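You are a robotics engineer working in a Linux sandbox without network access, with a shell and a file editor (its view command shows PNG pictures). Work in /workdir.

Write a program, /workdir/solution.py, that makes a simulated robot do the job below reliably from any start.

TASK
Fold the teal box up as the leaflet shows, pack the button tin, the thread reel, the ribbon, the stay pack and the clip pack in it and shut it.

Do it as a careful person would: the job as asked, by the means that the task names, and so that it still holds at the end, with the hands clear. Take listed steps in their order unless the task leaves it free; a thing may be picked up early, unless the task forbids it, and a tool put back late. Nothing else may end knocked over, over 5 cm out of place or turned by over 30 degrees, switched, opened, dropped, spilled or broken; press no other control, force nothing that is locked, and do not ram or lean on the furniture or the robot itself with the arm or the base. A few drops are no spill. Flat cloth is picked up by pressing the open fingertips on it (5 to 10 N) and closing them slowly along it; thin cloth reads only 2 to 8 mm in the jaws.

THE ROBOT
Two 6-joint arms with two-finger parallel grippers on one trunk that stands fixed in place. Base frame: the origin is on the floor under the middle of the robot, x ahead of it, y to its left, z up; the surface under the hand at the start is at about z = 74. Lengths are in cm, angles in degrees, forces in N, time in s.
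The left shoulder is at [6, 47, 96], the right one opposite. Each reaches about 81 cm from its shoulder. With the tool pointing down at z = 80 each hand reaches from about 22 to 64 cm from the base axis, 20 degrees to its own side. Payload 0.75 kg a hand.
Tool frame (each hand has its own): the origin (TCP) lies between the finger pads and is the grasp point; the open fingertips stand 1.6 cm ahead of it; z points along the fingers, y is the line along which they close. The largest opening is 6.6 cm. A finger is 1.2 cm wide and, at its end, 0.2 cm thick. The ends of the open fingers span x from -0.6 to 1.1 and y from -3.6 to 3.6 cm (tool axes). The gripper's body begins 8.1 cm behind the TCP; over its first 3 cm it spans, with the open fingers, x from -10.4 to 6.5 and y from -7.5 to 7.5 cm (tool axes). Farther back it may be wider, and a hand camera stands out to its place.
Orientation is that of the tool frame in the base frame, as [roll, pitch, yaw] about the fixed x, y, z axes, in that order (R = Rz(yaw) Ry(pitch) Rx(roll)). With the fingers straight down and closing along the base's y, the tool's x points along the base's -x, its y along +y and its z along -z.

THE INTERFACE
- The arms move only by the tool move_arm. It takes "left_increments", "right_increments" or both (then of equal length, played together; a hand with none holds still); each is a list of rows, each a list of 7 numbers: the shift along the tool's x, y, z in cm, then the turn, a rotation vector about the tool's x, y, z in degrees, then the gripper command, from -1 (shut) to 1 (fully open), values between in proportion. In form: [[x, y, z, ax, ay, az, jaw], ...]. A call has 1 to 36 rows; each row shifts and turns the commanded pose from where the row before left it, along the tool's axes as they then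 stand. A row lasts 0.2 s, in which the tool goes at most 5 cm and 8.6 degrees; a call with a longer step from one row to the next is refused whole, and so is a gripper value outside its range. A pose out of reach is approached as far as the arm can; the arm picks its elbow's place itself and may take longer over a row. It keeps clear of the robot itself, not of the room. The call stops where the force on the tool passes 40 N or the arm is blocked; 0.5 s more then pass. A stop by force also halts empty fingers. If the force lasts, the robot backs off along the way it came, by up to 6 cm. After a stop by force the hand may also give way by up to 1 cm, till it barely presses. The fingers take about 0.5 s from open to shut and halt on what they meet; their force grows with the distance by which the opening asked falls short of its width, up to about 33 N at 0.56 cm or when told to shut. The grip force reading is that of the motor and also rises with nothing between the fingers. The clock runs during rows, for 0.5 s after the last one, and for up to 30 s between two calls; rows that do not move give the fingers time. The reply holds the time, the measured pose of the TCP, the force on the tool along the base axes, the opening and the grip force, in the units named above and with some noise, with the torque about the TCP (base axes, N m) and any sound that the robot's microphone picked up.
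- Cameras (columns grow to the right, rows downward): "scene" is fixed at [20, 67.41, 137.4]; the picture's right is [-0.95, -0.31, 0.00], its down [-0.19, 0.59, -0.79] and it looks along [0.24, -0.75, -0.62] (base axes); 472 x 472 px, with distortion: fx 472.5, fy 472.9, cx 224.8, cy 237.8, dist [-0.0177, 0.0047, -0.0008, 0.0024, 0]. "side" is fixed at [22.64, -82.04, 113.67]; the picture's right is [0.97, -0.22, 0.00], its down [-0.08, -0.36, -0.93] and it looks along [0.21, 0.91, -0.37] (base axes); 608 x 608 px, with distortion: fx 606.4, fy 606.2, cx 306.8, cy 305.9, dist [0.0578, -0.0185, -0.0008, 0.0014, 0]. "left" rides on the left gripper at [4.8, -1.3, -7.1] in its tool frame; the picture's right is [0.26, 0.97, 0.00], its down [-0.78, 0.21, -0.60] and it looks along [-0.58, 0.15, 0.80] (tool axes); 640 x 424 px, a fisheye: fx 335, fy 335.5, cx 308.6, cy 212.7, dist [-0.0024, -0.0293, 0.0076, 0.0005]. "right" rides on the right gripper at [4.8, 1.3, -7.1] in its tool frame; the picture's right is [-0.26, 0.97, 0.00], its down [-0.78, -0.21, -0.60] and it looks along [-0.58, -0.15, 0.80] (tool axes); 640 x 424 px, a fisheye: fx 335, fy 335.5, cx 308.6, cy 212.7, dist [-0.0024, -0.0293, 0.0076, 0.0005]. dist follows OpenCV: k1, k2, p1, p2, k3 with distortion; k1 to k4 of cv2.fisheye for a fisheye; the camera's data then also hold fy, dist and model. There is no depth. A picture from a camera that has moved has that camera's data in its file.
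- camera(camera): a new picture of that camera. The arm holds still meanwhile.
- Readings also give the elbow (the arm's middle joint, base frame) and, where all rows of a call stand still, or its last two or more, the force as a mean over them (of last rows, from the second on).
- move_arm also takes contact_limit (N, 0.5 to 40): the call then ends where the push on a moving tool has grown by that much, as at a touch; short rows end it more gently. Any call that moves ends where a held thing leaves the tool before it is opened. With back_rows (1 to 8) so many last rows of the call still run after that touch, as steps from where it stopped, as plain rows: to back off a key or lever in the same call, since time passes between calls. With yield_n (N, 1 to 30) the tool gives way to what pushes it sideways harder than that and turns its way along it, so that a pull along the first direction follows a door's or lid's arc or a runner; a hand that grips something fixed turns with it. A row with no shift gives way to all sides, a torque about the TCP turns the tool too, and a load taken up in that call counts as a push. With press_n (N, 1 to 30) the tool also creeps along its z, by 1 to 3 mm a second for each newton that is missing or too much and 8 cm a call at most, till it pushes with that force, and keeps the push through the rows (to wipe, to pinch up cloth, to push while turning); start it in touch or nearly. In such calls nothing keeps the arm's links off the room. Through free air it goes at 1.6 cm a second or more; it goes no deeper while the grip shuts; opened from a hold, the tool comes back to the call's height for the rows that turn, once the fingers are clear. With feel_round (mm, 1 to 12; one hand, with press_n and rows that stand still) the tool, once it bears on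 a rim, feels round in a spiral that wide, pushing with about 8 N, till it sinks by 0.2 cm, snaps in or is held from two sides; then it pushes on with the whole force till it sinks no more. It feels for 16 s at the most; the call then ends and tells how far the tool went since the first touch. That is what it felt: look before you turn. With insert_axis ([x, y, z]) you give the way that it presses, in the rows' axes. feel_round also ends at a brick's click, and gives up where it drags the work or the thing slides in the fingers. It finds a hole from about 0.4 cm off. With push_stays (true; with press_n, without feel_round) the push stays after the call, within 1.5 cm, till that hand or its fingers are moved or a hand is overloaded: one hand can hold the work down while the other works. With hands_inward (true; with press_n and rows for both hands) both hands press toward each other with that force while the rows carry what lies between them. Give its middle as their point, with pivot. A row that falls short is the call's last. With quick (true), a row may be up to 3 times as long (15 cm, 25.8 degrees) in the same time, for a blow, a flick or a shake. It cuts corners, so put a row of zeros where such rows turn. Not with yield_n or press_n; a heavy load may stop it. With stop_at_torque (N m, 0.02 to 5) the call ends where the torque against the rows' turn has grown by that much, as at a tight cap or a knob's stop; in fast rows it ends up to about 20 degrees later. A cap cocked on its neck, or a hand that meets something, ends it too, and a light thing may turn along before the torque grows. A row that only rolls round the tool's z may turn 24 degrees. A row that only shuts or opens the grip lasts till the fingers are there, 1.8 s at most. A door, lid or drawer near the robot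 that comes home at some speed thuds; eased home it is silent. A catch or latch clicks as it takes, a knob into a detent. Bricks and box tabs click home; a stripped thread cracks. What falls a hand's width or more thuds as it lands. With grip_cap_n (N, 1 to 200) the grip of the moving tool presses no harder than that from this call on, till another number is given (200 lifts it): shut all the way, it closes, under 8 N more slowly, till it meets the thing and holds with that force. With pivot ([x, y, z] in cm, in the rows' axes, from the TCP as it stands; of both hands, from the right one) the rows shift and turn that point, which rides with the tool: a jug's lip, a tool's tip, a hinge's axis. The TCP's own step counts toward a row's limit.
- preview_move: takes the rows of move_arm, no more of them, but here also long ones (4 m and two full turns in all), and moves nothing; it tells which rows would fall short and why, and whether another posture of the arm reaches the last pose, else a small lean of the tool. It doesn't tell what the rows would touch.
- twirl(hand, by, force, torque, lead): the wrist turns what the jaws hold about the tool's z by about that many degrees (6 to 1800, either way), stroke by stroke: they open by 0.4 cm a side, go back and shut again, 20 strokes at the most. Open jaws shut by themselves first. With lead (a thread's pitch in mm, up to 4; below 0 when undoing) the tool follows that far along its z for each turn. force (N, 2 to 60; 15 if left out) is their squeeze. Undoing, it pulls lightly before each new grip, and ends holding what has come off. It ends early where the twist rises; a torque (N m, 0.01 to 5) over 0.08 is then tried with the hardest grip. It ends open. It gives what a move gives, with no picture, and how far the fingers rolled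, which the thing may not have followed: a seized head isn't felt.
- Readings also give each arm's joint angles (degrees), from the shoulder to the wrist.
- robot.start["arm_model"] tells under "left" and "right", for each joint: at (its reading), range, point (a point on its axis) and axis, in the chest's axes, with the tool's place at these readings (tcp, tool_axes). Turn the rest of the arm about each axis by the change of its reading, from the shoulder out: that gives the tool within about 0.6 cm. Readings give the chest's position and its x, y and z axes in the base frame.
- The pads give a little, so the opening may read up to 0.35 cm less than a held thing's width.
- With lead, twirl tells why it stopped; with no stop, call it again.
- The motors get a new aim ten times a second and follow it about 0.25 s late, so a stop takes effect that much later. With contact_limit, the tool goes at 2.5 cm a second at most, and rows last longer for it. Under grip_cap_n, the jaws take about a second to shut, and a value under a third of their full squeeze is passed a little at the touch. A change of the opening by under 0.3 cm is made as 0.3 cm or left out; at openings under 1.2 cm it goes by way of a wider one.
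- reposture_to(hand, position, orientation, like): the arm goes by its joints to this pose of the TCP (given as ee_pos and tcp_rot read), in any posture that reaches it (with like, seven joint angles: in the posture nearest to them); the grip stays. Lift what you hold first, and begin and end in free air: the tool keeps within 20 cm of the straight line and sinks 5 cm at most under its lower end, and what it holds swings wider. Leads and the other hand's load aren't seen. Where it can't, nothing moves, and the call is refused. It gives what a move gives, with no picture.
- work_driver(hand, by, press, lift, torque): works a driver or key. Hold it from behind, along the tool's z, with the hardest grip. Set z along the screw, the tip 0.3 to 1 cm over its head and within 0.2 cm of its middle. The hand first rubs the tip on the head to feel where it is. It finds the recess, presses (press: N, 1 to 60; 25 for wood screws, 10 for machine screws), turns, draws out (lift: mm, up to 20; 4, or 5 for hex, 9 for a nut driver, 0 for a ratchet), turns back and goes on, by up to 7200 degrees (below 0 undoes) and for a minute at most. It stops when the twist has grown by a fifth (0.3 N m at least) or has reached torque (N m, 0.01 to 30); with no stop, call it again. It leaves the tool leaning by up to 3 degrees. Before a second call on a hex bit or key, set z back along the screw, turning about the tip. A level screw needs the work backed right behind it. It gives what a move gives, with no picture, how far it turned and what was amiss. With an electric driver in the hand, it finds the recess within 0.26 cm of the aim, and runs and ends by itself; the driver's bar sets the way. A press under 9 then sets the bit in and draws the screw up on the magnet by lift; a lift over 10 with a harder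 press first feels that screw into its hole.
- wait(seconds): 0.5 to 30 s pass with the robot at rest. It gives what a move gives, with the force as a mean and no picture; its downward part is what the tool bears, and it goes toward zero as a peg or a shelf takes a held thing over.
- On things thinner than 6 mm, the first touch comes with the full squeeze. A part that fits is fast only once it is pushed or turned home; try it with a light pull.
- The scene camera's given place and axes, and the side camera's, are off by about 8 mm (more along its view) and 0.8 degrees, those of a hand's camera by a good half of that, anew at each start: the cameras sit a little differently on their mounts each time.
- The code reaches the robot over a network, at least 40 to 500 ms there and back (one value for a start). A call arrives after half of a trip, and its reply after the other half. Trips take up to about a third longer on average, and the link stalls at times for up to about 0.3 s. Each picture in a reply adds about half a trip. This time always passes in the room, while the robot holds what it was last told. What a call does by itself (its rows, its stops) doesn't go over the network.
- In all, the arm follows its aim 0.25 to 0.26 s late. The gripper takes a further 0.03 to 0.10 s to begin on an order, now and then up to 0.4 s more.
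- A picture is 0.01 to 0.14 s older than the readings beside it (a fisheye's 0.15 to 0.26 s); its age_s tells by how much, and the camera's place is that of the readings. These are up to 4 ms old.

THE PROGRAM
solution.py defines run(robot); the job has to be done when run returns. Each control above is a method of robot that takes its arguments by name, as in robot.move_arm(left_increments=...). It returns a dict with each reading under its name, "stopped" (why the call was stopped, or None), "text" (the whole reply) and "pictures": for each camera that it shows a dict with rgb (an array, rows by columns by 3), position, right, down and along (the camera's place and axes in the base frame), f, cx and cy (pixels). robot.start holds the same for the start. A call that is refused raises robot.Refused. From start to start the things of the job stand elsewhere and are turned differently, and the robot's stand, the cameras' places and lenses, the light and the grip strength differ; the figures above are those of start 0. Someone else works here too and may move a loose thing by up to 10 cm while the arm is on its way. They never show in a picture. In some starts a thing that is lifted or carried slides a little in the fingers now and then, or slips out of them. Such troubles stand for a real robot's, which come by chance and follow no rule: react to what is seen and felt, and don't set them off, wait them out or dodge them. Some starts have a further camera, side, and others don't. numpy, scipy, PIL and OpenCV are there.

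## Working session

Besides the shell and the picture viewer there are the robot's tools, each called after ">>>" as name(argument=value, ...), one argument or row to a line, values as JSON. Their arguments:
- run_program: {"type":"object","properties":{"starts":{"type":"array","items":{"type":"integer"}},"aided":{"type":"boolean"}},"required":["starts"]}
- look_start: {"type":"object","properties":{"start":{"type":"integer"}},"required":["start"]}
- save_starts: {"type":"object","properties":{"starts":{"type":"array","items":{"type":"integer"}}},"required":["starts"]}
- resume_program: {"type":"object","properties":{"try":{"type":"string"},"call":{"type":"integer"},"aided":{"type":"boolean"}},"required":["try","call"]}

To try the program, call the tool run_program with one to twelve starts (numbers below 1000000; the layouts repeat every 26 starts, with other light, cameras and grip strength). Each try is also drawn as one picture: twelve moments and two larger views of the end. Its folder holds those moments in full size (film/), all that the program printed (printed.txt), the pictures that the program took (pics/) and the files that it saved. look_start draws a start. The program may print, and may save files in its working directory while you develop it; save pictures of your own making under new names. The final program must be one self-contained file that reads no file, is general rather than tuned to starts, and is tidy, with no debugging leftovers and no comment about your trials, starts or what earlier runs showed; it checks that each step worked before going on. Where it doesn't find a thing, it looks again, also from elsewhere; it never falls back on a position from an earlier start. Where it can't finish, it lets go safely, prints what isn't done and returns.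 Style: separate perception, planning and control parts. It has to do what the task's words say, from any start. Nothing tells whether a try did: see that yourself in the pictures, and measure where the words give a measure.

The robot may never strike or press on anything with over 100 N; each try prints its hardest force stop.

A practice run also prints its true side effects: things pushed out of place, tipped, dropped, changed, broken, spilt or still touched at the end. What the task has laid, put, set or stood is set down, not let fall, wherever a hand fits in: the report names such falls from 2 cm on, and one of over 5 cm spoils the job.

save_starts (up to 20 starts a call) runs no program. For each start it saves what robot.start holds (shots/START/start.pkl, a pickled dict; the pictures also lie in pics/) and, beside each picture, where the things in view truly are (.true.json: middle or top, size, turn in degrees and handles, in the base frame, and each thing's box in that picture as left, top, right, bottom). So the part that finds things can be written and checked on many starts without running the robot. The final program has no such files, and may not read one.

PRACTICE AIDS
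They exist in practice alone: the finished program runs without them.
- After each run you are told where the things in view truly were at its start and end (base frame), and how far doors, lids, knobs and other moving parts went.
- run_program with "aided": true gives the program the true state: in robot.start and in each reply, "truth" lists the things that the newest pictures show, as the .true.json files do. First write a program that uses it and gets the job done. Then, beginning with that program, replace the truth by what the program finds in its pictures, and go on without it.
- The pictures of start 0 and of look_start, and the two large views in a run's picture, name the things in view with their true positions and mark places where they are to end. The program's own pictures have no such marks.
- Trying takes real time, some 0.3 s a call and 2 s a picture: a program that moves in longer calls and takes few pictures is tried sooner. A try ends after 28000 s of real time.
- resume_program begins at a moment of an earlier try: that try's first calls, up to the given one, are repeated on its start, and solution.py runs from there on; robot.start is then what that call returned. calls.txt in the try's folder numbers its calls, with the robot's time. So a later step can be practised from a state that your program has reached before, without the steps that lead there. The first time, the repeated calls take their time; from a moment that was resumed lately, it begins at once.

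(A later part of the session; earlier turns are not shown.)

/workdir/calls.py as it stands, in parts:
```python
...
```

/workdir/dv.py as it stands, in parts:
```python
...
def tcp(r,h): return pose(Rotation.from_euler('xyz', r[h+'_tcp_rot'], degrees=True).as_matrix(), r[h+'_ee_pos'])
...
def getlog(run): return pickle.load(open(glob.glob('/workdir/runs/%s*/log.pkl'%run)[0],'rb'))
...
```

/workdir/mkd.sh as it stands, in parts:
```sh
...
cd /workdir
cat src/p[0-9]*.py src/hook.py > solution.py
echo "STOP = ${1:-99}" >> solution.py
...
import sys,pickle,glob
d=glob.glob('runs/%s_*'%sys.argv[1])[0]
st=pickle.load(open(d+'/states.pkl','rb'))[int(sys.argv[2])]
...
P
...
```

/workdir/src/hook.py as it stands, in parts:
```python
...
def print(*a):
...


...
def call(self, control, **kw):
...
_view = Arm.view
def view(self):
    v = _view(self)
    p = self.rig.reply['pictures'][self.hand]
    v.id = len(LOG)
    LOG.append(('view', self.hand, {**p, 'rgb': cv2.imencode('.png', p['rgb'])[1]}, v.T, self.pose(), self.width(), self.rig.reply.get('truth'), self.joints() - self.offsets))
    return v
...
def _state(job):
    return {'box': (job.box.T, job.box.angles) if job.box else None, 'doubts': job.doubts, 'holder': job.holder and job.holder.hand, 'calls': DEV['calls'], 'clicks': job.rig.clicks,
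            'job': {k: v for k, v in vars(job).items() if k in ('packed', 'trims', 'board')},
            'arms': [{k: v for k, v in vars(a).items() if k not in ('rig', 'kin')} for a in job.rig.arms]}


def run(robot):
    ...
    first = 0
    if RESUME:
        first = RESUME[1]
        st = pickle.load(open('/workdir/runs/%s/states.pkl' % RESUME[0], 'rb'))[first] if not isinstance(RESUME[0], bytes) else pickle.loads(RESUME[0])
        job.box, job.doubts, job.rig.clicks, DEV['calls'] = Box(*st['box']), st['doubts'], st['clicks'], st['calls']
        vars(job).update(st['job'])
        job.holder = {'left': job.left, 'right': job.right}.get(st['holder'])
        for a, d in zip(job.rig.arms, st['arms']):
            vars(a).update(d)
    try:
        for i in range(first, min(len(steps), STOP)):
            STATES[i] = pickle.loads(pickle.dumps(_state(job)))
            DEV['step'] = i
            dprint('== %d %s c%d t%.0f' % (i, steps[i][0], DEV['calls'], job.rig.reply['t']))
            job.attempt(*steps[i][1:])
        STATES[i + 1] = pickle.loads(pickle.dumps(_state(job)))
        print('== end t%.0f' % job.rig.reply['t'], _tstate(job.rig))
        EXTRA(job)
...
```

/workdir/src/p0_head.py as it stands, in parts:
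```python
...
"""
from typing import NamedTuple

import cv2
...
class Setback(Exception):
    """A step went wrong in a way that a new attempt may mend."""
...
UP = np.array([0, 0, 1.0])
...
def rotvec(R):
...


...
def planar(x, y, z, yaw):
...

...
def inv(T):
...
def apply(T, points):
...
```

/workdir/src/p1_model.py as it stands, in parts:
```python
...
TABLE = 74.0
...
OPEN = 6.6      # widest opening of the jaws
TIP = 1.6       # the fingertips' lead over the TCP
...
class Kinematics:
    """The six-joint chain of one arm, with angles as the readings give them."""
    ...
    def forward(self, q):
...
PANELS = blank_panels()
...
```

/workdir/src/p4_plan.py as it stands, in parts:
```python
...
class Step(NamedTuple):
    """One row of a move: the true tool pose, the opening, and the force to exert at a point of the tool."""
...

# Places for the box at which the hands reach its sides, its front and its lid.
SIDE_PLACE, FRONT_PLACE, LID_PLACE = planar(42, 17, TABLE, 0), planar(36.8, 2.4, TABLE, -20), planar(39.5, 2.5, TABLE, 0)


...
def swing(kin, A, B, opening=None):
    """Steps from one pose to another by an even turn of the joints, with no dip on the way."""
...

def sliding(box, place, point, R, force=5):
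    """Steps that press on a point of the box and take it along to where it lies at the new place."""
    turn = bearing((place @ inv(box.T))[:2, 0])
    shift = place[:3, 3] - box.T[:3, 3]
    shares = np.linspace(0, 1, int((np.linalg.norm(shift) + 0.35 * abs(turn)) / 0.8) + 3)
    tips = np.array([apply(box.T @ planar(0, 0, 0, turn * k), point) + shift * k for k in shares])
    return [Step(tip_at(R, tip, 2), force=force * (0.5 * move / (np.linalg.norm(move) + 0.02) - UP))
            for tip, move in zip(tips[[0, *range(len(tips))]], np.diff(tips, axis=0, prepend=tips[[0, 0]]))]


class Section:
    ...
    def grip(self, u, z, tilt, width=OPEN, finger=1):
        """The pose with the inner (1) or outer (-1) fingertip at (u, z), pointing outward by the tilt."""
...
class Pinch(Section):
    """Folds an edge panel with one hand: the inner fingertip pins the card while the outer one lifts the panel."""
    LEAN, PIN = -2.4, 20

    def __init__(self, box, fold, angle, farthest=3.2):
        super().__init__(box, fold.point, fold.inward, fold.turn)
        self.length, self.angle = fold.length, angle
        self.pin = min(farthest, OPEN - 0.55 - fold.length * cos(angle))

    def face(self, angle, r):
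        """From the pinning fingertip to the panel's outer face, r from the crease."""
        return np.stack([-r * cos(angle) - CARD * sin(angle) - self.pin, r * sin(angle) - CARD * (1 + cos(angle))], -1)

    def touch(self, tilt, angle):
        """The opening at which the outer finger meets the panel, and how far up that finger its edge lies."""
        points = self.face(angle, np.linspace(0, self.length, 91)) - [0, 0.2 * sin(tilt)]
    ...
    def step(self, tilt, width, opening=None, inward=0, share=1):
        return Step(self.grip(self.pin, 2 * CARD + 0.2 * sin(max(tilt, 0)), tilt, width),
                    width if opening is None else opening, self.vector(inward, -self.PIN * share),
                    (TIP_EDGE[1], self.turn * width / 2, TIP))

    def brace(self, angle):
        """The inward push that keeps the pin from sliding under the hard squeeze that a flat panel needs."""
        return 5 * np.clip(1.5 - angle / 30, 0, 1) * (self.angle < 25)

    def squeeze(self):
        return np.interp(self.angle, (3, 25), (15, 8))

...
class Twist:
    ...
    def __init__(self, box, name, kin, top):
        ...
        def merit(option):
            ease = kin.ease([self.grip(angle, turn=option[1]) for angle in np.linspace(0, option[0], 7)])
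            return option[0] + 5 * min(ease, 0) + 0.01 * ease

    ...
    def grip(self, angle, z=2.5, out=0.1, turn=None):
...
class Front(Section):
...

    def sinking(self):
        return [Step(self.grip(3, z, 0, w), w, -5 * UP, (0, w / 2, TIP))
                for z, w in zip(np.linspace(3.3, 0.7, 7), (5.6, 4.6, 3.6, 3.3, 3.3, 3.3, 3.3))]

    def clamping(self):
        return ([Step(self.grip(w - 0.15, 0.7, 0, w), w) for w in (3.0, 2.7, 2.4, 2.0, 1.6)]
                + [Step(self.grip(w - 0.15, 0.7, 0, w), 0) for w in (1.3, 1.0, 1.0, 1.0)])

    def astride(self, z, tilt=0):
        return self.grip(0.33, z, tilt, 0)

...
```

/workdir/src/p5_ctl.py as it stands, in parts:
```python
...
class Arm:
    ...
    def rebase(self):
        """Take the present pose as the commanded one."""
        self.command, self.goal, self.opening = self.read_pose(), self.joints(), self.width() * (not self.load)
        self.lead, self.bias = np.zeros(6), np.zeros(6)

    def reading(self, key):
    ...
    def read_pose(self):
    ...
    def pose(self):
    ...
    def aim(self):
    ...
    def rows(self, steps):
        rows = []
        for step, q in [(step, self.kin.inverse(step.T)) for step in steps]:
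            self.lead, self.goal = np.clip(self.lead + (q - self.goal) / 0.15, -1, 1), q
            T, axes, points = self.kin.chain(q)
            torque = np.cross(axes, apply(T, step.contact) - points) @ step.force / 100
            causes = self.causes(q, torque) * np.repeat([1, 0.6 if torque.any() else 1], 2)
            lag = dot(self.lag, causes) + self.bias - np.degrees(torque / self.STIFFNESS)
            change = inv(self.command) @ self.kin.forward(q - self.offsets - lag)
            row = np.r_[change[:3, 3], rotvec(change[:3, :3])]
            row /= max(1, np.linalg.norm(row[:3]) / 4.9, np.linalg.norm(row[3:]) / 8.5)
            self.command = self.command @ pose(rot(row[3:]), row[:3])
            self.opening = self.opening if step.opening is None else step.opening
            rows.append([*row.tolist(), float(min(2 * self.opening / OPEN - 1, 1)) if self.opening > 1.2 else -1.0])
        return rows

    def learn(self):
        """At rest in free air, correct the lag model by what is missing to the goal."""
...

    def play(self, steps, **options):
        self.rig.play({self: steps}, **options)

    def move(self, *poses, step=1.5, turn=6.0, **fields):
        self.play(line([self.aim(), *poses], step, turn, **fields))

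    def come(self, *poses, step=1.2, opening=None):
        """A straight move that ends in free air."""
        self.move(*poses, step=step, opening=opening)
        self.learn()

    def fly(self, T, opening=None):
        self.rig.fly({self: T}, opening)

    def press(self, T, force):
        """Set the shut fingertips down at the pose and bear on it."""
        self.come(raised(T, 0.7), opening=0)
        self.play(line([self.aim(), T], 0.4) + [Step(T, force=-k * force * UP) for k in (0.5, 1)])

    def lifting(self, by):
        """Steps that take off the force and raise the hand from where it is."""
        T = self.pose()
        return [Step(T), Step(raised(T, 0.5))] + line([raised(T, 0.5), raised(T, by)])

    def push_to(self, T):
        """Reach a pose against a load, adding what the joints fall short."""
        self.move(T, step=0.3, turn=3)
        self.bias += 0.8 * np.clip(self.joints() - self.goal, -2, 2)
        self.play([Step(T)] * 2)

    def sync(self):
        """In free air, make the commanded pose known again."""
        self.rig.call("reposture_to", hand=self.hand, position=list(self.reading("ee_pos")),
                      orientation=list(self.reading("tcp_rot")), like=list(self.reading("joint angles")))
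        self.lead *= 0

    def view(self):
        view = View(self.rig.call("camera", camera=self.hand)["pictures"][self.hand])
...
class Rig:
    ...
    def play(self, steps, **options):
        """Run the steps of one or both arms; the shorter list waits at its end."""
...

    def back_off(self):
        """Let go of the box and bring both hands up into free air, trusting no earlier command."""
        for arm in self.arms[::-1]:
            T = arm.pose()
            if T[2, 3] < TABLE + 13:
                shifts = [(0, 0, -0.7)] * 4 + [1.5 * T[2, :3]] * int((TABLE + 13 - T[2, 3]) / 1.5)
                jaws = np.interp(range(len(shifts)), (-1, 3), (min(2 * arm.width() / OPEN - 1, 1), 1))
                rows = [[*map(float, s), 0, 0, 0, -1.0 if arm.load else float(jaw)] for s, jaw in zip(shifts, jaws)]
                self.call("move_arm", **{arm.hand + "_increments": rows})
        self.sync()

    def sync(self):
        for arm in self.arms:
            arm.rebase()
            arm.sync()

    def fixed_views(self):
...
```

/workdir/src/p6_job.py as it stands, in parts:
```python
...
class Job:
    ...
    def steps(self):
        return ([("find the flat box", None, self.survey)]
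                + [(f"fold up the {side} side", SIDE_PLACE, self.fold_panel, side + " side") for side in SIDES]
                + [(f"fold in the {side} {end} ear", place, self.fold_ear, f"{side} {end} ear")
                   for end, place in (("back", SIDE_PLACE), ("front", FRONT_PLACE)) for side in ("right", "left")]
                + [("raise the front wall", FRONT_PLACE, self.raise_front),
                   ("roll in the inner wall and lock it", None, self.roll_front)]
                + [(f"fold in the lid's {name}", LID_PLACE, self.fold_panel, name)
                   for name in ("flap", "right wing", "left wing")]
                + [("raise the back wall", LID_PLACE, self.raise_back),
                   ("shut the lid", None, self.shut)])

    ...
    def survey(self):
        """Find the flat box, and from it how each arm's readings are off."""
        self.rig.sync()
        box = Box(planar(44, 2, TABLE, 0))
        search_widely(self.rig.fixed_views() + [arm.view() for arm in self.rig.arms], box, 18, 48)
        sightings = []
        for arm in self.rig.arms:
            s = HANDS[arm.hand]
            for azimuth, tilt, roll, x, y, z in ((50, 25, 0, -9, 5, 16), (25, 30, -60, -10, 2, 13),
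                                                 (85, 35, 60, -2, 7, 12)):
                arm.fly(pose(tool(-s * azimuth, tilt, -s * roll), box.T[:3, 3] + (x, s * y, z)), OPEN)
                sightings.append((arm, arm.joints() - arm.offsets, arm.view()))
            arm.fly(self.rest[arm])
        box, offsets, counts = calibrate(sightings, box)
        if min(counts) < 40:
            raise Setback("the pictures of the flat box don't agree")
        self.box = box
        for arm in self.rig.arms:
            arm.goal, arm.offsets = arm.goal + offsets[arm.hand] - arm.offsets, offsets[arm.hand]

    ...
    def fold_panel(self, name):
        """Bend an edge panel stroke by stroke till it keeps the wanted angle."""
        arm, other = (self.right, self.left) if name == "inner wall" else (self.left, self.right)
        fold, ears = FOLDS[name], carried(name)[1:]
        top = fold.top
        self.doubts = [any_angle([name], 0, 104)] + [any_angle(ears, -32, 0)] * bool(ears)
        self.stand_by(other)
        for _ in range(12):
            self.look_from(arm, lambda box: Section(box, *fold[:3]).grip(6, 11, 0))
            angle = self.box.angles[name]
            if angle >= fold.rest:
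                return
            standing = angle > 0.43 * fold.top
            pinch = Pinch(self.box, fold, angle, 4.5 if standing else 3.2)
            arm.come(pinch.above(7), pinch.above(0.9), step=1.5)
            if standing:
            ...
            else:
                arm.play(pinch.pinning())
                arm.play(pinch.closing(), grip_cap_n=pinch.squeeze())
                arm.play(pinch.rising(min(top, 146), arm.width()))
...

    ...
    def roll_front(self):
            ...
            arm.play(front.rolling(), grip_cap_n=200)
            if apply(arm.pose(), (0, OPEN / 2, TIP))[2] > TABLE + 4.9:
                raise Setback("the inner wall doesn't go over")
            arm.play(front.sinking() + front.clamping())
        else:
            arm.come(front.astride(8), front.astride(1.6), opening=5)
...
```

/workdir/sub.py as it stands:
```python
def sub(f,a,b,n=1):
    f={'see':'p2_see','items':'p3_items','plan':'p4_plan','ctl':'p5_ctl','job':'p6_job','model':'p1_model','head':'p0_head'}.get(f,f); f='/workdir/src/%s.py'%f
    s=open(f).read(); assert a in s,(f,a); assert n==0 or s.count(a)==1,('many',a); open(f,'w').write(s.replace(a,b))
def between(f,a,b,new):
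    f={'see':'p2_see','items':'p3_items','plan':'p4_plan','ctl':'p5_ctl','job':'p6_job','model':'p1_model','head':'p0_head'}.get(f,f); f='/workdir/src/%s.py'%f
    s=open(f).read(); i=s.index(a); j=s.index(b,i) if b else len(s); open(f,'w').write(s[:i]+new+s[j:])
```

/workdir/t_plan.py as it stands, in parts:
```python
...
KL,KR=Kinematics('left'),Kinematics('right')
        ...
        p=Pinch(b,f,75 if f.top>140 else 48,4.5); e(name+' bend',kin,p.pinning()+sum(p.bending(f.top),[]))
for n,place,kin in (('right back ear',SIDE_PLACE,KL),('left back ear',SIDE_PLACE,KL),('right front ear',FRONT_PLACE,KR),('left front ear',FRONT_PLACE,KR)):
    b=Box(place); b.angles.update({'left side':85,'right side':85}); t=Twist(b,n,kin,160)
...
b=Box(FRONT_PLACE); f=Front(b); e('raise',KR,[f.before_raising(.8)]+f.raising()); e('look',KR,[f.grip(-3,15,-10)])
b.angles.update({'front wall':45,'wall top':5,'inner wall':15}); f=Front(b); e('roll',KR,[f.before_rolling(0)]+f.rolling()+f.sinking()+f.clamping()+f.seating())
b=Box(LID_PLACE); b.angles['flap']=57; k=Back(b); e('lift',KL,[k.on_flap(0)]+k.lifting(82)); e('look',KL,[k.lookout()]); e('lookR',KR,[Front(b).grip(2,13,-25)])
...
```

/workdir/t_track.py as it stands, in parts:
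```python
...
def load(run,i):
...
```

```bash
cd /workdir && ./calls.py 059_start22 176 192 r FW,WT,IW; ./calls.py 059_start0 208 228 r FW,WT,IW
```

```text
c176 t424 move R 32.9 -11.2 2.57 d -0.11 -0.27 -0.19 F -3 -4 4 w6.56 g0 | 37.2 4.4 -15.0 FW0 WT2 IW5 
c177 t432 move R 34.3 -6.7 6.80 d 1.47 4.90 -3.15 F 6 8 -5 w3.05 g0 | 37.2 4.4 -15.0 FW46 WT5 IW8 
c178 t434 move R 32.8 -11.5 9.81 d -0.06 0.08 -0.14 F 5 7 -5 w3.04 g0 | 37.2 4.4 -15.0 FW44 WT5 IW8 
c179 t436 move R 32.8 -11.5 9.79 d -0.09 0.03 -0.16 F 6 6 -5 w3.04 g0 | 37.2 4.5 -15.0 FW44 WT5 IW8 
c180 t439 move R 32.8 -11.5 9.79 d -0.09 0.03 -0.16 F 6 7 -4 w3.04 g0 | 37.2 4.5 -15.0 FW44 WT5 IW8 
c181 t442 move R 33.4 -9.2 14.52 d -0.15 -0.10 -0.02 F -6 -8 -2 w6.60 g0 | 37.2 4.5 -15.0 FW44 WT5 IW8 
c183 t447 move R 33.4 -9.3 14.52 d -0.15 -0.11 -0.02 F -6 -9 0 w6.60 g0 | 37.2 4.5 -15.0 FW44 WT5 IW8 
c184 t449 move R 33.4 -9.2 14.52 d -0.15 -0.10 -0.02 F -6 -8 -1 w6.60 g0 | 37.2 4.5 -15.0 WT5 IW8 
c185 t450 move R 33.4 -9.2 14.52 d -0.15 -0.10 -0.02 F -6 -8 -0 w6.60 g0 | 37.2 4.4 -15.0 WT5 IW8 
c186 t452 move R 33.5 -9.1 14.54 d 0.01 -0.06 0.04 F -6 -8 -0 w6.60 g0 | 37.2 4.4 -15.0 WT5 IW8 
c188 t454 move R 31.8 -14.1 8.09 d -0.28 -0.02 -0.06 F 7 6 -4 w6.60 g0 | 37.2 4.4 -15.0 FW44 WT5 IW8 
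c189 t455 move R 32.4 -12.2 3.90 d -0.21 -0.04 -0.25 F -4 -4 4 w6.60 g0 | 37.2 4.4 -15.0 FW44 WT5 IW8 
c190 t460 move R 35.3 -3.3 4.47 d 0.13 0.03 0.70 F 0 1 15 w6.49 g0 | 37.2 4.4 -15.0 FW91 WT58 IW45 
c191 t463 move R 35.7 -1.9 1.43 d 0.34 0.83 0.67 F -2 -2 0 w2.60 g6 | 37.2 4.4 -15.0 FW90 WT98 IW54 stopped in row 9 (right hand): the held thing left the tool;
c192 t466 move R 35.2 -2.0 11.86 d -0.09 0.63 11.11 F 1 2 -5 w6.56 g0 | 37.2 4.4 -16.0 FW51 WT52 IW25 
c208 t500 move R 32.9 -11.2 7.94 d -0.05 -0.09 0.03 F 8 6 -5 w6.58 g0 | 37.3 4.1 -16.0 FW0 WT2 IW10 
c209 t501 move R 32.8 -11.3 2.52 d -0.12 -0.21 -0.19 F -2 -2 4 w6.58 g0 | 37.3 4.1 -16.0 FW0 WT2 IW10 
c210 t509 move R 34.1 -6.8 6.87 d 1.34 4.99 -3.04 F 7 7 -5 w3.04 g0 | 37.3 4.2 -16.0 FW45 WT4 IW12 
c211 t511 move R 32.7 -11.8 9.87 d -0.10 -0.00 -0.04 F 6 6 -5 w3.04 g0 | 37.3 4.2 -16.0 FW43 WT4 IW12 
c212 t514 move R 32.6 -11.8 9.87 d -0.14 -0.04 -0.04 F 7 6 -6 w3.04 g0 | 37.3 4.2 -16.0 FW43 WT4 IW12 
c213 t517 move R 32.6 -11.8 9.87 d -0.14 -0.04 -0.04 F 5 7 -5 w3.04 g0 | 37.3 4.2 -16.0 FW43 WT4 IW12 
c214 t519 move R 33.3 -9.4 14.31 d -0.17 -0.01 -0.19 F -6 -8 -1 w6.60 g0 | 37.3 4.2 -16.0 FW43 WT4 IW12 
c216 t524 move R 33.3 -9.4 14.30 d -0.16 -0.01 -0.20 F -6 -8 -0 w6.60 g0 | 37.3 4.2 -16.0 FW43 WT4 IW12 
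c217 t526 move R 33.3 -9.4 14.30 d -0.16 -0.01 -0.20 F -7 -8 -2 w6.60 g0 | 37.3 4.2 -16.0 WT4 IW12 
c218 t528 move R 33.3 -9.4 14.30 d -0.16 -0.01 -0.20 F -6 -8 -2 w6.60 g0 | 37.3 4.2 -16.0 WT4 IW12 
c219 t529 move R 33.3 -9.3 14.51 d -0.11 0.02 0.01 F -8 -7 -1 w6.60 g0 | 37.3 4.2 -16.0 WT4 IW12 
c221 t531 move R 32.0 -14.4 8.13 d -0.10 0.09 -0.04 F 8 7 -4 w6.60 g0 | 37.3 4.2 -16.0 FW43 WT4 IW12 
c222 t533 move R 32.7 -12.5 4.18 d 0.16 0.02 0.02 F -5 -5 3 w6.60 g0 | 37.3 4.2 -16.0 FW43 WT4 IW12 
c223 t538 move R 35.0 -3.4 4.22 d -0.09 0.19 0.41 F 4 4 8 w6.60 g0 | 37.3 4.2 -16.0 FW88 WT77 IW30 
c224 t542 move R 35.3 -2.8 1.22 d 0.05 0.11 0.43 F 7 10 -0 w0.82 g31 | 37.4 4.3 -16.0 FW90 WT71 IW109 
c225 t547 move R 35.1 -3.1 8.39 d -0.11 -0.11 0.30 F 9 14 -3 w2.20 g0 | 37.4 4.2 -16.0 FW90 WT79 IW100 
c226 t551 move R 35.3 -2.8 8.20 d 0.02 -0.02 0.21 F 9 12 -4 w0.00 g25 | 37.4 4.2 -16.0 FW90 WT79 IW100 
c227 t552 move R 35.2 -2.9 5.89 d -0.05 -0.07 0.20 F 1 2 3 w0.00 g25 | 37.4 4.2 -16.0 FW90 WT79 IW100 
c228 t554 move R 35.1 -2.9 4.91 d -0.16 -0.12 -0.09 F 3 4 14 w0.00 g25 | 37.4 4.2 -16.0 FW90 WT79 IW100 
```

```bash
cd /workdir && cat > t_stop.py <<'E'
exec(open('/workdir/dv.py').read())
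for f in 'p4_plan p5_ctl'.split(): exec(open('/workdir/src/%s.py'%f).read())
for run in sys.argv[1:]:
    L=[e for e in getlog(run) if e[0]=='call']
    for i,e in enumerate(L):
        if e[3].get('stopped') and 'held' in e[3]['stopped']:
            # following back_off calls, right first then left
            nxt=[x for x in L[i+1:i+5]]
            moved=[h for h in ('right','left') if Kinematics(h).forward(e[5][h][1])[2,3]<87]
            for h,x in zip(moved,nxt):
                k=Kinematics(h); T=k.forward(e[5][h][1]); R0=tcp(e[3],h); R1=tcp(x[3],h)
                n=int((87-T[2,3])/1.5)
                sh=np.array([0,0,-2.8])+1.5*n*T[2,:3]
                exp=R0@pose(None,sh)
                # sync shows lag: command = reading before, pose after
                s=[y for y in L[i+1:i+6] if y[2]=='reposture_to'][0 if h=='left' else 1]
                print(run[4:],e[1],h,'stopper' if h in e[3]['stopped'] else 'other','end-expected',(R1-exp)[:3,3],'rot',rotvec(R1[:3,:3]@exp[:3,:3].T),'sync drop',(tcp(s[3],h)-R1)[:3,3])
E
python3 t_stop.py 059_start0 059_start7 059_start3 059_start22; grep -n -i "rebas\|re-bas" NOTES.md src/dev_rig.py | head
```

```text
start0 98 left stopper end-expected [-0.5   0.29 -1.24] rot [ 1.08  1.05 -0.39] sync drop [-0.07  0.03 -0.15]
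start7 104 left stopper end-expected [-0.43  0.24 -1.01] rot [ 0.89  1.   -0.02] sync drop [-0.11  0.07 -0.3 ]
start3 96 left stopper end-expected [-0.1   0.34 -0.95] rot [0.91 0.9  0.25] sync drop [-0.09  0.01 -0.21]
start22 191 right stopper end-expected [-0.05 -0.27 -1.38] rot [-1.33  0.86 -0.13] sync drop [-0.04 -0.09 -0.39]
start22 191 left stopper end-expected [-0.36  0.29 -1.15] rot [0.7  0.97 0.29] sync drop [-0.08  0.08 -0.17]
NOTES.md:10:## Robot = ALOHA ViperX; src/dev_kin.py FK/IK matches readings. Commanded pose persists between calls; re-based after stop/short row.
```

```bash
cd /workdir && ./calls.py 059_start22 204 208 r FW,WT,IW; ./calls.py 059_start22 220 223 r FW,WT,IW; for s in 7 17; do c=$(grep -o "== 8 .* c[0-9]*" runs/059_start$s/dev.txt | grep -o "[0-9]*$"); ./calls.py 059_start$s $((c+7)) $((c+16)) r FW,WT,IW; done; grep -h heard runs/059*/dev.txt; python3 - <<'E'
exec(open('/workdir/dv.py').read())
import json
B=[]
for s in range(26):
    for f in glob.glob('shots/%d/**/*.true.json'%s,recursive=True):
        t=json.load(open(f)); t=t['things'] if isinstance(t,dict) else t
        b=[x for x in t if x['name']=='trim board']
        if b: B.append((s,b[0])); break
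print(len(B),B[0][1])
def clear(place,names):
    P=np.array([(*p,0) for n in names for a,b in zip(PANELS[n][3],np.roll(PANELS[n][3],-1,0)) for p in np.linspace(a,b,12)])
    P=apply(place,P); out=[]
    for s,b in B:
        c=b.get('centre') or b.get('middle'); q=np.abs(apply(inv(planar(*c[:2],0,b['yaw'])),P)[:,:2])-[8.5,12.5]
        out.append(np.where(q.max(1)<0,q.max(1),np.linalg.norm(np.maximum(q,0),axis=1)).min())
    return np.sort(out)[:6]
for pl in ((36.8,2.4,-20),(37.5,3.5,-17),(41,3,-5),(41,5,-5),(40,4,-8)): print(pl,clear(planar(pl[0],pl[1],74,pl[2]),['inner wall','front wall']))
E
```

```text
c204 t495 move R 33.4 -9.7 10.46 d 0.06 0.02 0.15 F 8 8 -3 w6.56 g0 | 37.2 4.5 -15.0 FW51 WT52 IW25 
c205 t496 move R 34.0 -7.8 6.27 d 0.11 -0.08 -0.04 F -5 -6 3 w6.56 g0 | 37.2 4.5 -15.0 FW51 WT52 IW25 
c206 t501 move R 35.4 -3.3 4.19 d 0.16 -0.01 0.32 F 3 3 9 w6.55 g0 | 37.2 4.5 -15.0 FW74 WT75 IW42 
c207 t505 move R 35.7 -2.1 1.67 d 0.29 0.53 0.82 F 9 15 -0 w1.76 g25 | 37.3 4.6 -15.0 FW88 WT85 IW79 
c208 t508 move R 35.2 -2.7 12.56 d -0.14 -0.03 11.71 F 1 2 -5 w6.60 g0 | 37.3 4.6 -15.0 FW51 WT53 IW39 
c220 t537 move R 33.0 -8.1 9.48 d 0.12 0.15 -0.04 F 7 8 -3 w6.60 g0 | 35.8 5.5 -13.0 FW51 WT53 IW39 
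c221 t538 move R 33.4 -6.4 5.54 d 0.02 -0.07 0.02 F -4 -6 4 w6.60 g0 | 35.8 5.5 -13.0 FW51 WT53 IW39 
c222 t543 move R 34.7 -2.1 3.82 d 0.26 -0.12 0.20 F 2 2 7 w6.60 g0 | 35.8 5.5 -13.0 FW76 WT67 IW54 
c223 t547 move R 35.0 -1.3 1.33 d 0.47 0.11 0.73 F 8 12 -2 w1.56 g25 | 35.9 5.7 -13.0 FW89 WT77 IW92 
c212 t476 move R 33.4 -12.2 3.98 d -0.17 -0.07 -0.20 F -5 -5 3 w6.59 g0 | 38.1 4.3 -15.0 FW44 WT4 IW11 
c213 t481 move R 36.1 -3.1 4.83 d 0.18 0.15 1.12 F 3 2 20 w6.52 g0 | 38.1 4.3 -15.0 FW92 WT53 IW44 
c214 t485 move R 36.1 -2.6 1.00 d 0.06 0.04 0.30 F 5 9 -4 w0.83 g29 | 38.2 4.4 -15.0 FW90 WT71 IW109 
c215 t490 move R 36.0 -2.8 8.05 d -0.08 -0.19 0.06 F 11 15 -2 w2.20 g0 | 38.2 4.3 -15.0 FW90 WT78 IW100 
c216 t494 move R 36.1 -2.5 7.93 d -0.01 -0.01 0.03 F 10 13 -4 w0.00 g26 | 38.2 4.3 -15.0 FW90 WT78 IW100 
c217 t495 move R 36.0 -2.6 5.50 d -0.08 -0.11 -0.10 F 1 3 3 w0.00 g26 | 38.2 4.3 -15.0 FW90 WT78 IW100 
c218 t496 move R 36.1 -2.5 4.91 d -0.03 -0.01 0.02 F 0 2 14 w0.00 g26 | 38.2 4.3 -15.0 FW90 WT79 IW100 
c219 t498 move R 36.1 -2.4 11.11 d 0.05 0.12 0.19 F 1 0 -7 w0.00 g26 | 38.2 4.3 -15.0 FW90 WT79 IW100 
c220 t502 move R 34.6 -9.0 14.50 d 0.21 0.01 0.08 F 8 10 -2 w6.59 g0 | 38.2 4.3 -15.0 FW90 WT79 
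c201 t473 move R 32.6 -12.9 4.34 d -0.07 -0.08 0.04 F -3 -4 4 w6.60 g0 | 37.8 3.2 -18.0 FW45 WT3 IW13 
c202 t478 move R 35.5 -4.1 3.88 d 0.22 0.02 0.10 F 3 3 6 w6.60 g0 | 37.8 3.2 -18.0 FW90 WT83 IW30 
c203 t482 move R 35.6 -3.5 1.08 d 0.16 0.02 0.32 F 5 6 1 w0.85 g26 | 37.9 3.2 -18.0 FW90 WT71 IW109 
c204 t488 move R 35.3 -3.5 7.80 d -0.15 0.03 -0.26 F 9 13 -3 w2.24 g0 | 37.9 3.2 -18.0 FW90 WT79 IW100 
c205 t491 move R 35.5 -3.3 7.81 d -0.02 0.06 -0.15 F 9 12 -4 w0.00 g21 | 37.9 3.2 -18.0 FW90 WT79 IW100 
c206 t492 move R 35.4 -3.4 5.42 d -0.08 -0.04 -0.24 F 2 1 4 w0.00 g20 | 37.9 3.2 -18.0 FW90 WT79 IW100 
c207 t494 move R 35.5 -3.3 4.96 d -0.06 0.00 0.00 F -2 -2 14 w0.00 g20 | 37.9 3.2 -18.0 FW91 WT79 IW100 
c208 t496 move R 35.6 -3.3 10.99 d 0.15 0.05 0.03 F 0 1 -7 w0.00 g20 | 37.9 3.2 -18.0 FW90 WT79 IW100 
c209 t499 move R 33.5 -9.7 14.37 d -0.03 0.10 -0.12 F 7 10 -1 w6.57 g0 | 37.9 3.2 -18.0 FW90 WT79 
    225 heard: click, click
    204 heard: click, click
    215 heard: click, click
21 {'name': 'trim board', 'centre': [48.9, -30.5, 74.4], 'size': [17.0, 25.0, 0.8], 'yaw': -100.0, 'tilt': 0, 'foot_top_z': [74.0, 74.8], 'box': [321, 405, 601, 518]}
(36.8, 2.4, -20) [2.3  2.32 2.54 3.05 3.18 3.43]
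(37.5, 3.5, -17) [3.86 3.89 4.06 4.29 4.74 4.94]
(41, 3, -5) [3.52 3.94 4.33 4.77 4.78 4.93]
(41, 5, -5) [5.51 5.93 6.33 6.71 6.78 6.92]
(40, 4, -8) [4.67 5.16 5.51 5.67 5.79 5.88]
```

```bash
cd /workdir && cat > seq.py <<'E'
#!/usr/bin/env python3
import sys,re,glob
for f in sorted(glob.glob('runs/%s*/dev.txt'%sys.argv[1])):
    out=f.split('/')[1][4:]
    for l in open(f):
        if l.startswith('== '): out+='\n  '*(l.split()[1] in ('7','9','13'))+' ['+l.split()[1]+']'
        elif l.startswith('Setback'): out+=' !'+l[9:38].strip()+'!'
        elif '|' in l:
            a,b=l.split('|'); est=re.findall(r'\b([A-Z]+)(-?\d+)',a); tr=dict(re.findall(r'\b([A-Z]+)(-?\d+)',b))
            k=est[:3] if est[0][0]=='FW' else est[:2] if est[0][0]=='BW' else est[:1]
            out+=' '+','.join('%s/%s'%(v,tr.get(n,'?')) for n,v in k)
        elif l.startswith('  c') and 'cal' not in l: out+=' b'
    print(out)
E
chmod +x seq.py; ./seq.py 059 | cut -c1-520; ./calls.py 059_start12 70 92 l RS
```

```text
start0 [0] [1] b b -1/0 3/8 27/20 48/46 75/73 88/85 [2] b b -0/0 7/8 19/18 33/34 73/73 !stopped in row 24 (left hand)! 81/78 79/? 78/? 78/? 77/78 84/85 [3] -6/-6 84/85 [4] -12/-12 85/85 [5] b b b -7/-6 86/85 [6] -12/-12 86/85
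   [7] 2/0 4/2 6/8 11/10 3/-0,2/2,2/10 42/43,8/4,11/12 [8] b b [end]
start12 [0] [1] b b b -1/0 3/10 27/22 48/43 76/74 87/85 [2] b b -1/0 -1/0 4/6 11/14 33/28 68/68 83/84 [3] b b -4/-4 85/86 [4] -13/-13 85/86 [5] b b b b b !the box doesn't follow the ha! b -4/-4 86/84 [6] -13/-13 !an arm fell short of its aim! -12/-13 -12/-13 -12/-13 -12/-13 -13/-13 !an arm fell short of its aim! -12/-13 -12/-13 -12/-13 -12/-13 -14/-13 !an arm fell short of its aim! -12/-13 -14/-13 !an arm fell short of its aim! -11/-13 -12/-13 -12/-13 -12/-13 -13/-13 !an arm fell short of its aim!
start17 [0] [1] b b -0/0 -1/0 -1/0 -1/0 3/13 31/26 78/77 87/86 [2] b b 0/0 9/9 23/21 39/40 78/78 85/86 [3] b b -9/-8 84/85 [4] -16/-15 85/86 [5] b b -8/-8 86/85 [6] -16/-15 86/85
   [7] 1/0 12/10 2/0,3/1,5/10 45/45,6/3,8/13 [8] b b [end]
start22 [0] [1] b b -1/0 3/6 20/22 42/39 77/76 86/86 [2] b b 2/0 8/6 20/20 38/37 77/76 85/85 [3] b b -9/-8 85/85 [4] -16/-16 86/86 [5] b b -8/-8 85/84 [6] -27/-15 89/87
   [7] 6/0 11/5 3/0,1/2,1/5 47/44,3/5,4/8 [8] b !stopped in row 9 (right hand)! 54/51,30/52,47/25 52/?,33/52,49/25 !the inner wall doesn't lie ag! 38/51,50/53,76/39 46/?,40/53,58/39 !the inner wall doesn't lie ag! 31/51,52/53,77/46 48/?,50/53,75/46 !stopped in row 15 (right hand! 38/40,50/54,76/45 42/?,40/54,58/45 !the inner wall doesn't lie ag!
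start3 [0] [1] b b b -1/0 6/10 28/25 53/51 76/74 87/86 [2] -1/0 4/6 10/12 19/19 31/35 !stopped in row 36 (left hand)! 79/? 77/? 99/? 76/? 76/? 76/? !the box doesn't follow the ha! 77/? 77/? 76/? 76/? 76/? !the box doesn't follow the ha! 76/? 76/? 76/? 76/? 76/? 75/75 84/84 [3] -5/-4 84/85 [4] -17/-17 85/86 [5] b b b b -5/-4 86/85 [6] b b -18/-17 !an arm fell short of its aim! -16/-17 -18/-17 !an arm fell short of its aim! -17/-17 -16/-17 -16/-17 -18/-17 !an arm fell short of its aim! -17/-17 -18/-17 !an arm fell sh
start7 [0] [1] b b -1/0 7/12 26/27 55/52 75/73 86/85 [2] b b 0/0 5/6 10/17 27/29 52/52 73/74 !stopped in row 25 (left hand)! 80/78 80/? 79/? 78/78 84/85 [3] -5/-5 85/85 [4] -14/-14 85/85 [5] b b -5/-5 86/84 [6] -14/-14 86/85
   [7] 2/0 2/3 15/8 1/-0,3/2,3/8 47/44,4/4,5/11 [8] b b [end]
c70 t156 move L 42.3 36.6 0.31 d 0.21 -0.00 -0.20 F 9 0 1 w0.00 g23 | 42.6 16.1 0.0 
c71 t158 move L 42.1 36.6 7.05 d -0.19 0.01 -0.26 F -0 -0 -8 w0.00 g24 | 42.6 16.1 0.0 
c72 t159 move L 41.9 36.6 12.29 d -0.23 -0.01 -0.21 F -0 0 -8 w6.61 g0 | 42.6 16.1 0.0 
c74 t163 move L 41.9 36.6 12.33 d -0.20 -0.02 -0.18 F 1 -0 -7 w6.61 g0 | 42.6 16.1 0.0 RS0 
c75 t165 move L 49.3 21.7 10.72 d -0.08 -0.15 -0.24 F -11 6 -0 w6.61 g0 | 42.6 16.1 0.0 RS0 
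c77 t169 move L 54.1 21.4 0.78 d -0.08 -0.17 0.08 F 2 -1 4 w6.61 g0 | 42.6 16.1 0.0 RS0 
c78 t171 move L 54.1 21.4 -0.05 d -0.06 -0.19 -0.16 F 3 -1 18 w6.57 g0 | 42.6 16.1 0.0 RS0 
c79 t172 move L 53.6 21.4 -0.02 d -0.18 -0.17 -0.14 F 15 -4 15 w5.97 g8 | 42.3 16.1 0.0 RS0 
c80 t178 move L 53.3 21.4 8.54 d -0.10 -0.13 0.05 F 1 0 -8 w6.61 g0 | 41.9 16.1 0.0 RS0 
c81 t181 move L 49.6 21.4 10.83 d -0.09 -0.16 -0.11 F -12 6 0 w6.61 g0 | 41.9 16.1 0.0 RS0 
c83 t184 move L 53.3 21.4 0.76 d -0.08 -0.22 0.03 F 3 -1 3 w6.61 g0 | 41.9 16.1 0.0 RS0 
c84 t186 move L 53.1 21.6 -0.05 d -0.30 -0.09 -0.17 F -6 3 20 w6.61 g0 | 41.9 16.1 0.0 RS0 
c85 t187 move L 53.0 21.6 -0.03 d -0.04 -0.11 -0.17 F 14 -5 16 w6.35 g16 | 41.9 16.1 0.0 RS1 
c86 t193 move L 52.7 21.5 8.61 d 0.09 -0.12 0.11 F 5 -4 -7 w6.61 g0 | 41.5 16.2 0.0 RS6 
c87 t196 move L 48.9 21.4 10.95 d -0.05 -0.25 -0.01 F -12 6 -0 w6.61 g0 | 41.5 16.2 0.0 RS6 
c89 t199 move L 52.7 21.7 0.95 d -0.29 -0.12 0.17 F 0 -0 4 w6.61 g0 | 41.5 16.2 0.0 RS6 
c90 t201 move L 52.7 21.8 -0.06 d -0.33 0.03 -0.24 F -13 6 21 w6.46 g0 | 41.5 16.2 0.0 RS6 
c91 t202 move L 52.7 21.8 -0.01 d 0.01 -0.00 -0.21 F 17 -4 17 w6.23 g12 | 41.6 16.2 0.0 RS6 
c92 t208 move L 52.3 21.8 8.90 d 0.10 0.02 0.21 F 2 -1 -7 w6.57 g0 | 40.0 16.4 0.0 RS14 
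```

```bash
cd /workdir && ./calls.py 059_start17 32 62 l LS | grep -v " 1[01]\.[0-9][0-9] d" ; sed -n '/^def stroke/,/^def /p' src/dev_fold.py
```

```text
c32 t58 move L 31.4 20.6 0.21 d -0.08 0.12 -0.01 F 3 -2 16 w6.60 g0 | 42.7 15.6 -3.0 LS0 
c33 t59 move L 31.6 20.7 0.23 d -0.28 0.21 0.00 F -10 0 20 w5.88 g13 | 42.5 15.7 -3.0 LS0 
c34 t65 move L 32.3 20.4 8.86 d -0.12 -0.01 0.12 F 0 -0 -6 w6.60 g0 | 42.8 15.5 -3.0 LS0 
c37 t71 move L 31.5 20.4 0.82 d -0.10 0.07 -0.02 F 2 -2 4 w6.60 g0 | 42.8 15.5 -3.0 LS0 
c38 t73 move L 31.5 20.5 0.19 d -0.15 0.09 -0.06 F 4 -4 18 w6.60 g0 | 42.8 15.5 -3.0 LS0 
c39 t74 move L 31.7 20.5 0.23 d -0.25 0.18 -0.03 F -11 2 19 w5.82 g13 | 42.7 15.6 -3.0 LS0 
c40 t80 move L 32.4 20.2 8.67 d -0.02 -0.12 0.04 F -0 0 -6 w6.57 g0 | 42.9 15.4 -3.0 LS0 
c43 t85 move L 31.6 20.4 0.84 d -0.06 0.12 0.00 F 2 -2 4 w6.57 g0 | 42.9 15.4 -3.0 LS0 
c44 t87 move L 31.5 20.4 0.19 d -0.14 0.14 -0.04 F 1 -0 17 w6.60 g1 | 42.9 15.4 -3.0 LS0 
c45 t88 move L 31.8 20.5 0.23 d -0.23 0.23 -0.02 F -12 4 20 w5.82 g13 | 42.7 15.5 -3.0 LS1 
c46 t94 move L 32.5 20.2 8.77 d 0.04 -0.06 0.15 F -1 -0 -6 w6.60 g0 | 43.0 15.3 -3.0 LS0 
c49 t100 move L 31.7 20.3 0.82 d -0.13 0.06 -0.03 F 1 -2 3 w6.60 g0 | 43.0 15.3 -3.0 LS0 
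c50 t101 move L 31.7 20.3 0.21 d -0.16 0.06 -0.04 F 4 -4 17 w6.60 g0 | 43.0 15.3 -3.0 LS0 
c51 t102 move L 31.9 20.4 0.23 d -0.30 0.16 -0.03 F -12 4 18 w5.85 g13 | 42.8 15.4 -3.0 LS1 
c52 t108 move L 32.5 20.1 8.81 d -0.12 -0.06 0.18 F -0 -0 -6 w6.60 g0 | 43.7 15.1 -3.0 LS13 
c55 t114 move L 32.4 20.1 0.81 d -0.11 0.07 -0.06 F 0 0 4 w6.60 g0 | 43.7 15.1 -3.0 LS13 
c56 t115 move L 32.4 20.1 0.21 d -0.10 0.09 -0.06 F 2 -2 15 w6.60 g0 | 43.7 15.1 -3.0 LS13 
c57 t116 move L 32.6 20.2 0.22 d -0.24 0.18 -0.07 F -7 -1 17 w5.75 g13 | 43.5 15.2 -3.0 LS13 
c58 t122 move L 33.1 19.9 8.90 d -0.23 -0.06 0.11 F -1 0 -7 w6.60 g0 | 45.0 14.8 -3.0 LS26 
c61 t128 move L 34.4 19.8 0.91 d 0.04 0.10 0.02 F 1 -1 4 w6.60 g0 | 45.0 14.8 -3.0 LS26 
c62 t129 move L 34.3 19.9 0.21 d -0.07 0.20 -0.08 F -0 1 18 w6.60 g0 | 45.0 14.8 -3.0 LS26 
def stroke_plan(cr, a, start, top, max_tilt):
    """(tilt, opening, angle) along a stroke: the edge rides on the pad, then slides up it."""
    h0 = cr.width(a, -2, start)[1]
    out = []
    for angle in np.linspace(start, top, int((top - start) / 4) + 2)[1:]:
        e = cr.point(angle, cr.length) - [a, 0.3]
        tilt = np.degrees(np.arctan2(e[1], -e[0]) - np.arcsin(np.clip(h0 / np.linalg.norm(e), -1, 1)))
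        if out:
            tilt = max(tilt, out[-1][0] + 1.2)
        if tilt > max_tilt:
            if angle - max_tilt < 58:
                break
            tilt = max_tilt
        out.append((tilt, cr.width(a, tilt, angle)[0], angle))
    return out


def pin(arm, cr, a, force=20):
def stroke(g, arm, cr, a, start, top, name, cap):
    width = lambda: g.r[arm.side + '_width']
    force = lambda: g.r[arm.side + '_gripper_force']
    ang = lambda: g.things().get('teal box ' + name, {}).get('now')
    z = lambda t: 0.3 + 0.2 * np.sin(np.radians(max(t, 0)))
    w0 = cr.width(a, -2.4, start)[0]
    follow(arm, [(cr.hand(a, 0.3, -2.4, w), w0 - 1) for w in np.linspace(6.6, w0 - 0.15, 3 + int(6.6 - w0))[1:]], grip_cap_n=cap)
    w1, f1, a1 = width(), force(), ang()
    plan = stroke_plan(cr, a, start, top, 33)
    if plan[-1][2] < top:
        plan = stroke_plan(cr, a, start, top, 43)
    d = np.clip(w1 - w0, -0.6, 0.2)
    path = [(cr.hand(a, z(t), t, w + d * (1 - i / len(plan))), max(1.3, w + d * (1 - i / len(plan)) - 1.0)) for i, (t, w, _) in enumerate(plan)]
    follow(arm, path)
    t, w, an = plan[-1]
    print(' ', name, 'a %.1f w0 %.2f/%.2f f%.0f' % (a, w0, w1, f1), a1, '-> tilt %.0f w %.2f/%.2f f%.0f ang %.0f/%s' % (t, w, width(), force(), an, ang()), cr.tips(arm.now(), width())[0], end=' ')
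    n = max(5, int(t / 6), int((6.6 - w) / 0.6))
    follow(arm, [(cr.hand(a, z(tt), tt, ww), ww) for tt, ww in zip(np.interp(np.arange(1, n + 1), [0, 2, n], [t, t, 0]), np.interp(np.arange(1, n + 1), [0, n], [w + 0.3, 6.6]))])
    th = g.things()['teal box']
    print('kept', ang(), th['centre'][:2], th['yaw'], g.r['t'])
    return an


def unpin(arm, cr, a, z=1.2):
```

```bash
cd /workdir && python3 - <<'E'
from sub import sub, between
sub('head','from typing import NamedTuple\n','import re\nfrom typing import NamedTuple\n')
between('ctl','''    def play(self, steps, **options):
        """Run the steps''','    def back_off','''    def play(self, steps, **options):
        """Run the steps of one or both arms; the shorter list waits at its end."""
        count, done = max(map(len, steps.values())), 0
        steps = {arm: own + own[-1:] * (count - len(own)) for arm, own in steps.items()}
        while done < count:
            rows = {arm.hand + "_increments": arm.rows(own[done:done + 36]) for arm, own in steps.items()}
            reply = self.call("move_arm", **rows, **options)
            let_slip = re.search(r"row (\\d+).*left the tool", reply["stopped"] or "")
            if let_slip and not any(arm.load for arm in self.arms):
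                # A panel sliding off the fingers is no mishap: go on from the measured poses.
                for arm in self.arms:
                    arm.command, arm.unsure = arm.read_pose(), True
                    steps.setdefault(arm, [arm.last] * count)
                done += max(int(let_slip[1]) - 1, 1)
            elif reply["stopped"] or "out of reach" in reply["text"]:
                raise Setback(reply["stopped"] or "an arm fell short of its aim")
            else:
                done += 36

    def fly(self, targets, opening=None):
        for arm in targets:
            if arm.unsure:
                arm.sync()
        paths = {arm: swing(arm.kin, arm.aim(), T, opening) for arm, T in targets.items()}
        self.play({arm: steps + steps[-1:] for arm, steps in paths.items()})
        for arm in targets:
            arm.learn()

''')
between('ctl','''    def sync(self):
        """In free air''','    def view','''    def sync(self):
        """In free air, make the commanded pose known again."""
        self.command, self.lead, self.unsure = self.read_pose(), np.zeros(6), False
        self.rig.call("reposture_to", hand=self.hand, position=list(self.reading("ee_pos")),
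                      orientation=list(self.reading("tcp_rot")), like=list(self.reading("joint angles")))

''')
sub('ctl','''        self.lead, self.bias = np.zeros(6), np.zeros(6)
''','''        self.lead, self.bias, self.last, self.unsure = np.zeros(6), np.zeros(6), Step(self.aim()), True
''')
sub('ctl','''            self.lead, self.goal = np.clip(self.lead + (q - self.goal) / 0.15, -1, 1), q
''','''            self.lead, self.goal, self.last = np.clip(self.lead + (q - self.goal) / 0.15, -1, 1), q, step
''')
sub('ctl','''        self.sync()

    def sync(self):
        for arm in self.arms:
            arm.rebase()
            arm.sync()
''','''        for arm in self.arms:
            arm.rebase()
''')
sub('job','''        self.rig.sync()
''','')
sub('plan','def sliding(box, place, point, R, force=5):','def sliding(box, place, point, R, force=10):')
sub('plan','(0.5 * move /','(0.4 * move /')
sub('plan','''# Places for the box at which the hands reach its sides, its front and its lid.
SIDE_PLACE, FRONT_PLACE, LID_PLACE = planar(42, 17, TABLE, 0), planar(36.8, 2.4, TABLE, -20), planar(39.5, 2.5, TABLE, 0)
''','''# Places for the box at which the hands reach its sides, its nearest ear, its front and its lid.
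SIDE_PLACE, EAR_PLACE, FRONT_PLACE, LID_PLACE = (
    planar(x, y, TABLE, yaw) for x, y, yaw in ((42, 17, 0), (41, 4.5, -8), (36.8, 2.4, -20), (39.5, 2.5, 0)))
''')
sub('job','''                + [(f"fold in the {side} {end} ear", place, self.fold_ear, f"{side} {end} ear")
                   for end, place in (("back", SIDE_PLACE), ("front", FRONT_PLACE)) for side in ("right", "left")]
''','''                + [(f"fold in the {ear} ear", place, self.fold_ear, ear + " ear")
                   for ear, place in (("right back", SIDE_PLACE), ("left back", SIDE_PLACE),
                                      ("left front", EAR_PLACE), ("right front", FRONT_PLACE))]
''')
sub('plan','for angle in np.linspace(0, option[0], 7)])','for angle in np.linspace(-15, option[0], 7)])')
sub('plan','''    LEAN, PIN = -2.4, 20

    def __init__(self, box, fold, angle, farthest=3.2):
        super().__init__(box, fold.point, fold.inward, fold.turn)
        self.length, self.angle = fold.length, angle
''','''    LEAN = -2.5

    def __init__(self, box, fold, angle, farthest=3.2):
        super().__init__(box, fold.point, fold.inward, fold.turn)
        self.length, self.angle, self.weight = fold.length, angle, np.interp(angle, (20, 35), (27, 20))
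''')
sub('plan','-self.PIN * share','-self.weight * share')
sub('plan','return 5 * np.clip(1.5 - angle / 30','return 6 * np.clip(1.5 - angle / 30')
sub('plan','return np.interp(self.angle, (3, 25), (15, 8))','return np.interp(self.angle, (3, 25), (18, 9))')
sub('job','''        top = fold.top
        self.doubts''','''        top, best, fruitless = fold.top, -np.inf, 0
        self.doubts''')
sub('job','''            standing = angle > 0.43 * fold.top
''','''            best, fruitless = max(angle, best), (fruitless + 1) * (angle < best + 2)
            standing = angle > 0.43 * fold.top
''')
sub('job','grip_cap_n=pinch.squeeze())','grip_cap_n=pinch.squeeze() * (1, 1.2, 0.8)[fruitless % 3])')
between('plan','    def sinking(self)','    def astride','''    def sinking(self):
        return [Step(self.grip(3.2, z, 0, w), w, -7 * UP, (0, w / 2, TIP))
                for z, w in zip(np.linspace(3.3, 0.7, 7), (5.8, 4.8, 3.8, 3.5, 3.5, 3.5, 3.5))]

    def clamping(self, z):
        """Shutting the jaws swings the inner wall upright; they stay up, so as not to jam its tabs on the floor."""
        widths = (3.5, 3.2, 2.8, 2.4, 2.0, 1.6, 1.3, 1.0, 1.0, 1.0)
        return [Step(self.grip(w - 0.15, z + 0.03 * i, -0.5 * i, w), w * (w > 1.5)) for i, w in enumerate(widths)]

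''')
sub('job','''            if apply(arm.pose(), (0, OPEN / 2, TIP))[2] > TABLE + 4.9:
                raise Setback("the inner wall doesn't go over")
            arm.play(front.sinking() + front.clamping())
''','''            arm.play(front.sinking())
            height = apply(inv(self.box.T) @ arm.pose(), (0, 0, TIP))[2]
            if height > 2.5:
                raise Setback("the inner wall doesn't go over")
            arm.play(front.clamping(height))
''')
s=open('src/hook.py').read()
s=s.replace("if k not in ('rig', 'kin')}","if k not in ('rig', 'kin', 'last')} | {'last': tuple(a.last)}").replace("            vars(a).update(d)\n","            vars(a).update({'unsure': False, **d}); a.last = Step(*d['last']) if 'last' in d else Step(a.aim())\n")
open('src/hook.py','w').write(s)
s=open('t_plan.py').read().replace("('left front ear',FRONT_PLACE,KR)","('left front ear',EAR_PLACE,KR)").replace("f.clamping()","f.clamping(1)")
open('t_plan.py','w').write(s)
E
python3 t_plan.py | grep -A2 "front ear" | cut -c1-110; ./mkd.sh 9 059_start22 8 2>&1 | tail -1; ./mkd.sh 9 059 8 >/dev/null 2>&1; sed -i "s/d=glob.glob('runs\/%s_\*'%sys.argv\[1\])\[0\]/d=glob.glob('runs\/%s*'%sys.argv[1])[0]/" mkd.sh; ./mkd.sh 9 059_start22 8
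```

```text
right front ear        n52 ease 13 span 57.1 step 0.88 q4 58..72 q3 -0..0 q5 -26..139
  look                 n1 ease 37 span 50.7 step 0.00 q4 70..70 q3 0..0 q5 -22..-22
  look                 n1 ease 16 span 56.8 step 0.00 q4 81..81 q3 0..0 q5 65..65
left front ear         n50 ease 2 span 55.5 step 0.88 q4 55..69 q3 -0..0 q5 -169..-22
  look                 n1 ease 37 span 50.8 step 0.00 q4 70..70 q3 0..0 q5 -25..-25
  look                 n1 ease 14 span 57.2 step 0.00 q4 82..82 q3 0..0 q5 -107..-107
IndexError: list index out of rangeresume 059_start22 call 182
```

```bash
cd /workdir && python3 - <<'E'
from sub import sub
sub('plan','(41, 4.5, -8)','(42, 3.5, 6)')
E
python3 t_plan.py | grep -A2 "left front ear" | cut -c1-110; ./mkd.sh 9 059_start22 8
```

```text
left front ear         n52 ease 19 span 54.7 step 0.88 q4 52..70 q3 -0..0 q5 -17..138
  look                 n1 ease 36 span 50.3 step 0.00 q4 69..69 q3 0..0 q5 135..135
  look                 n1 ease 17 span 56.7 step 0.00 q4 81..81 q3 -0..-0 q5 55..55resume 059_start22 call 182
```

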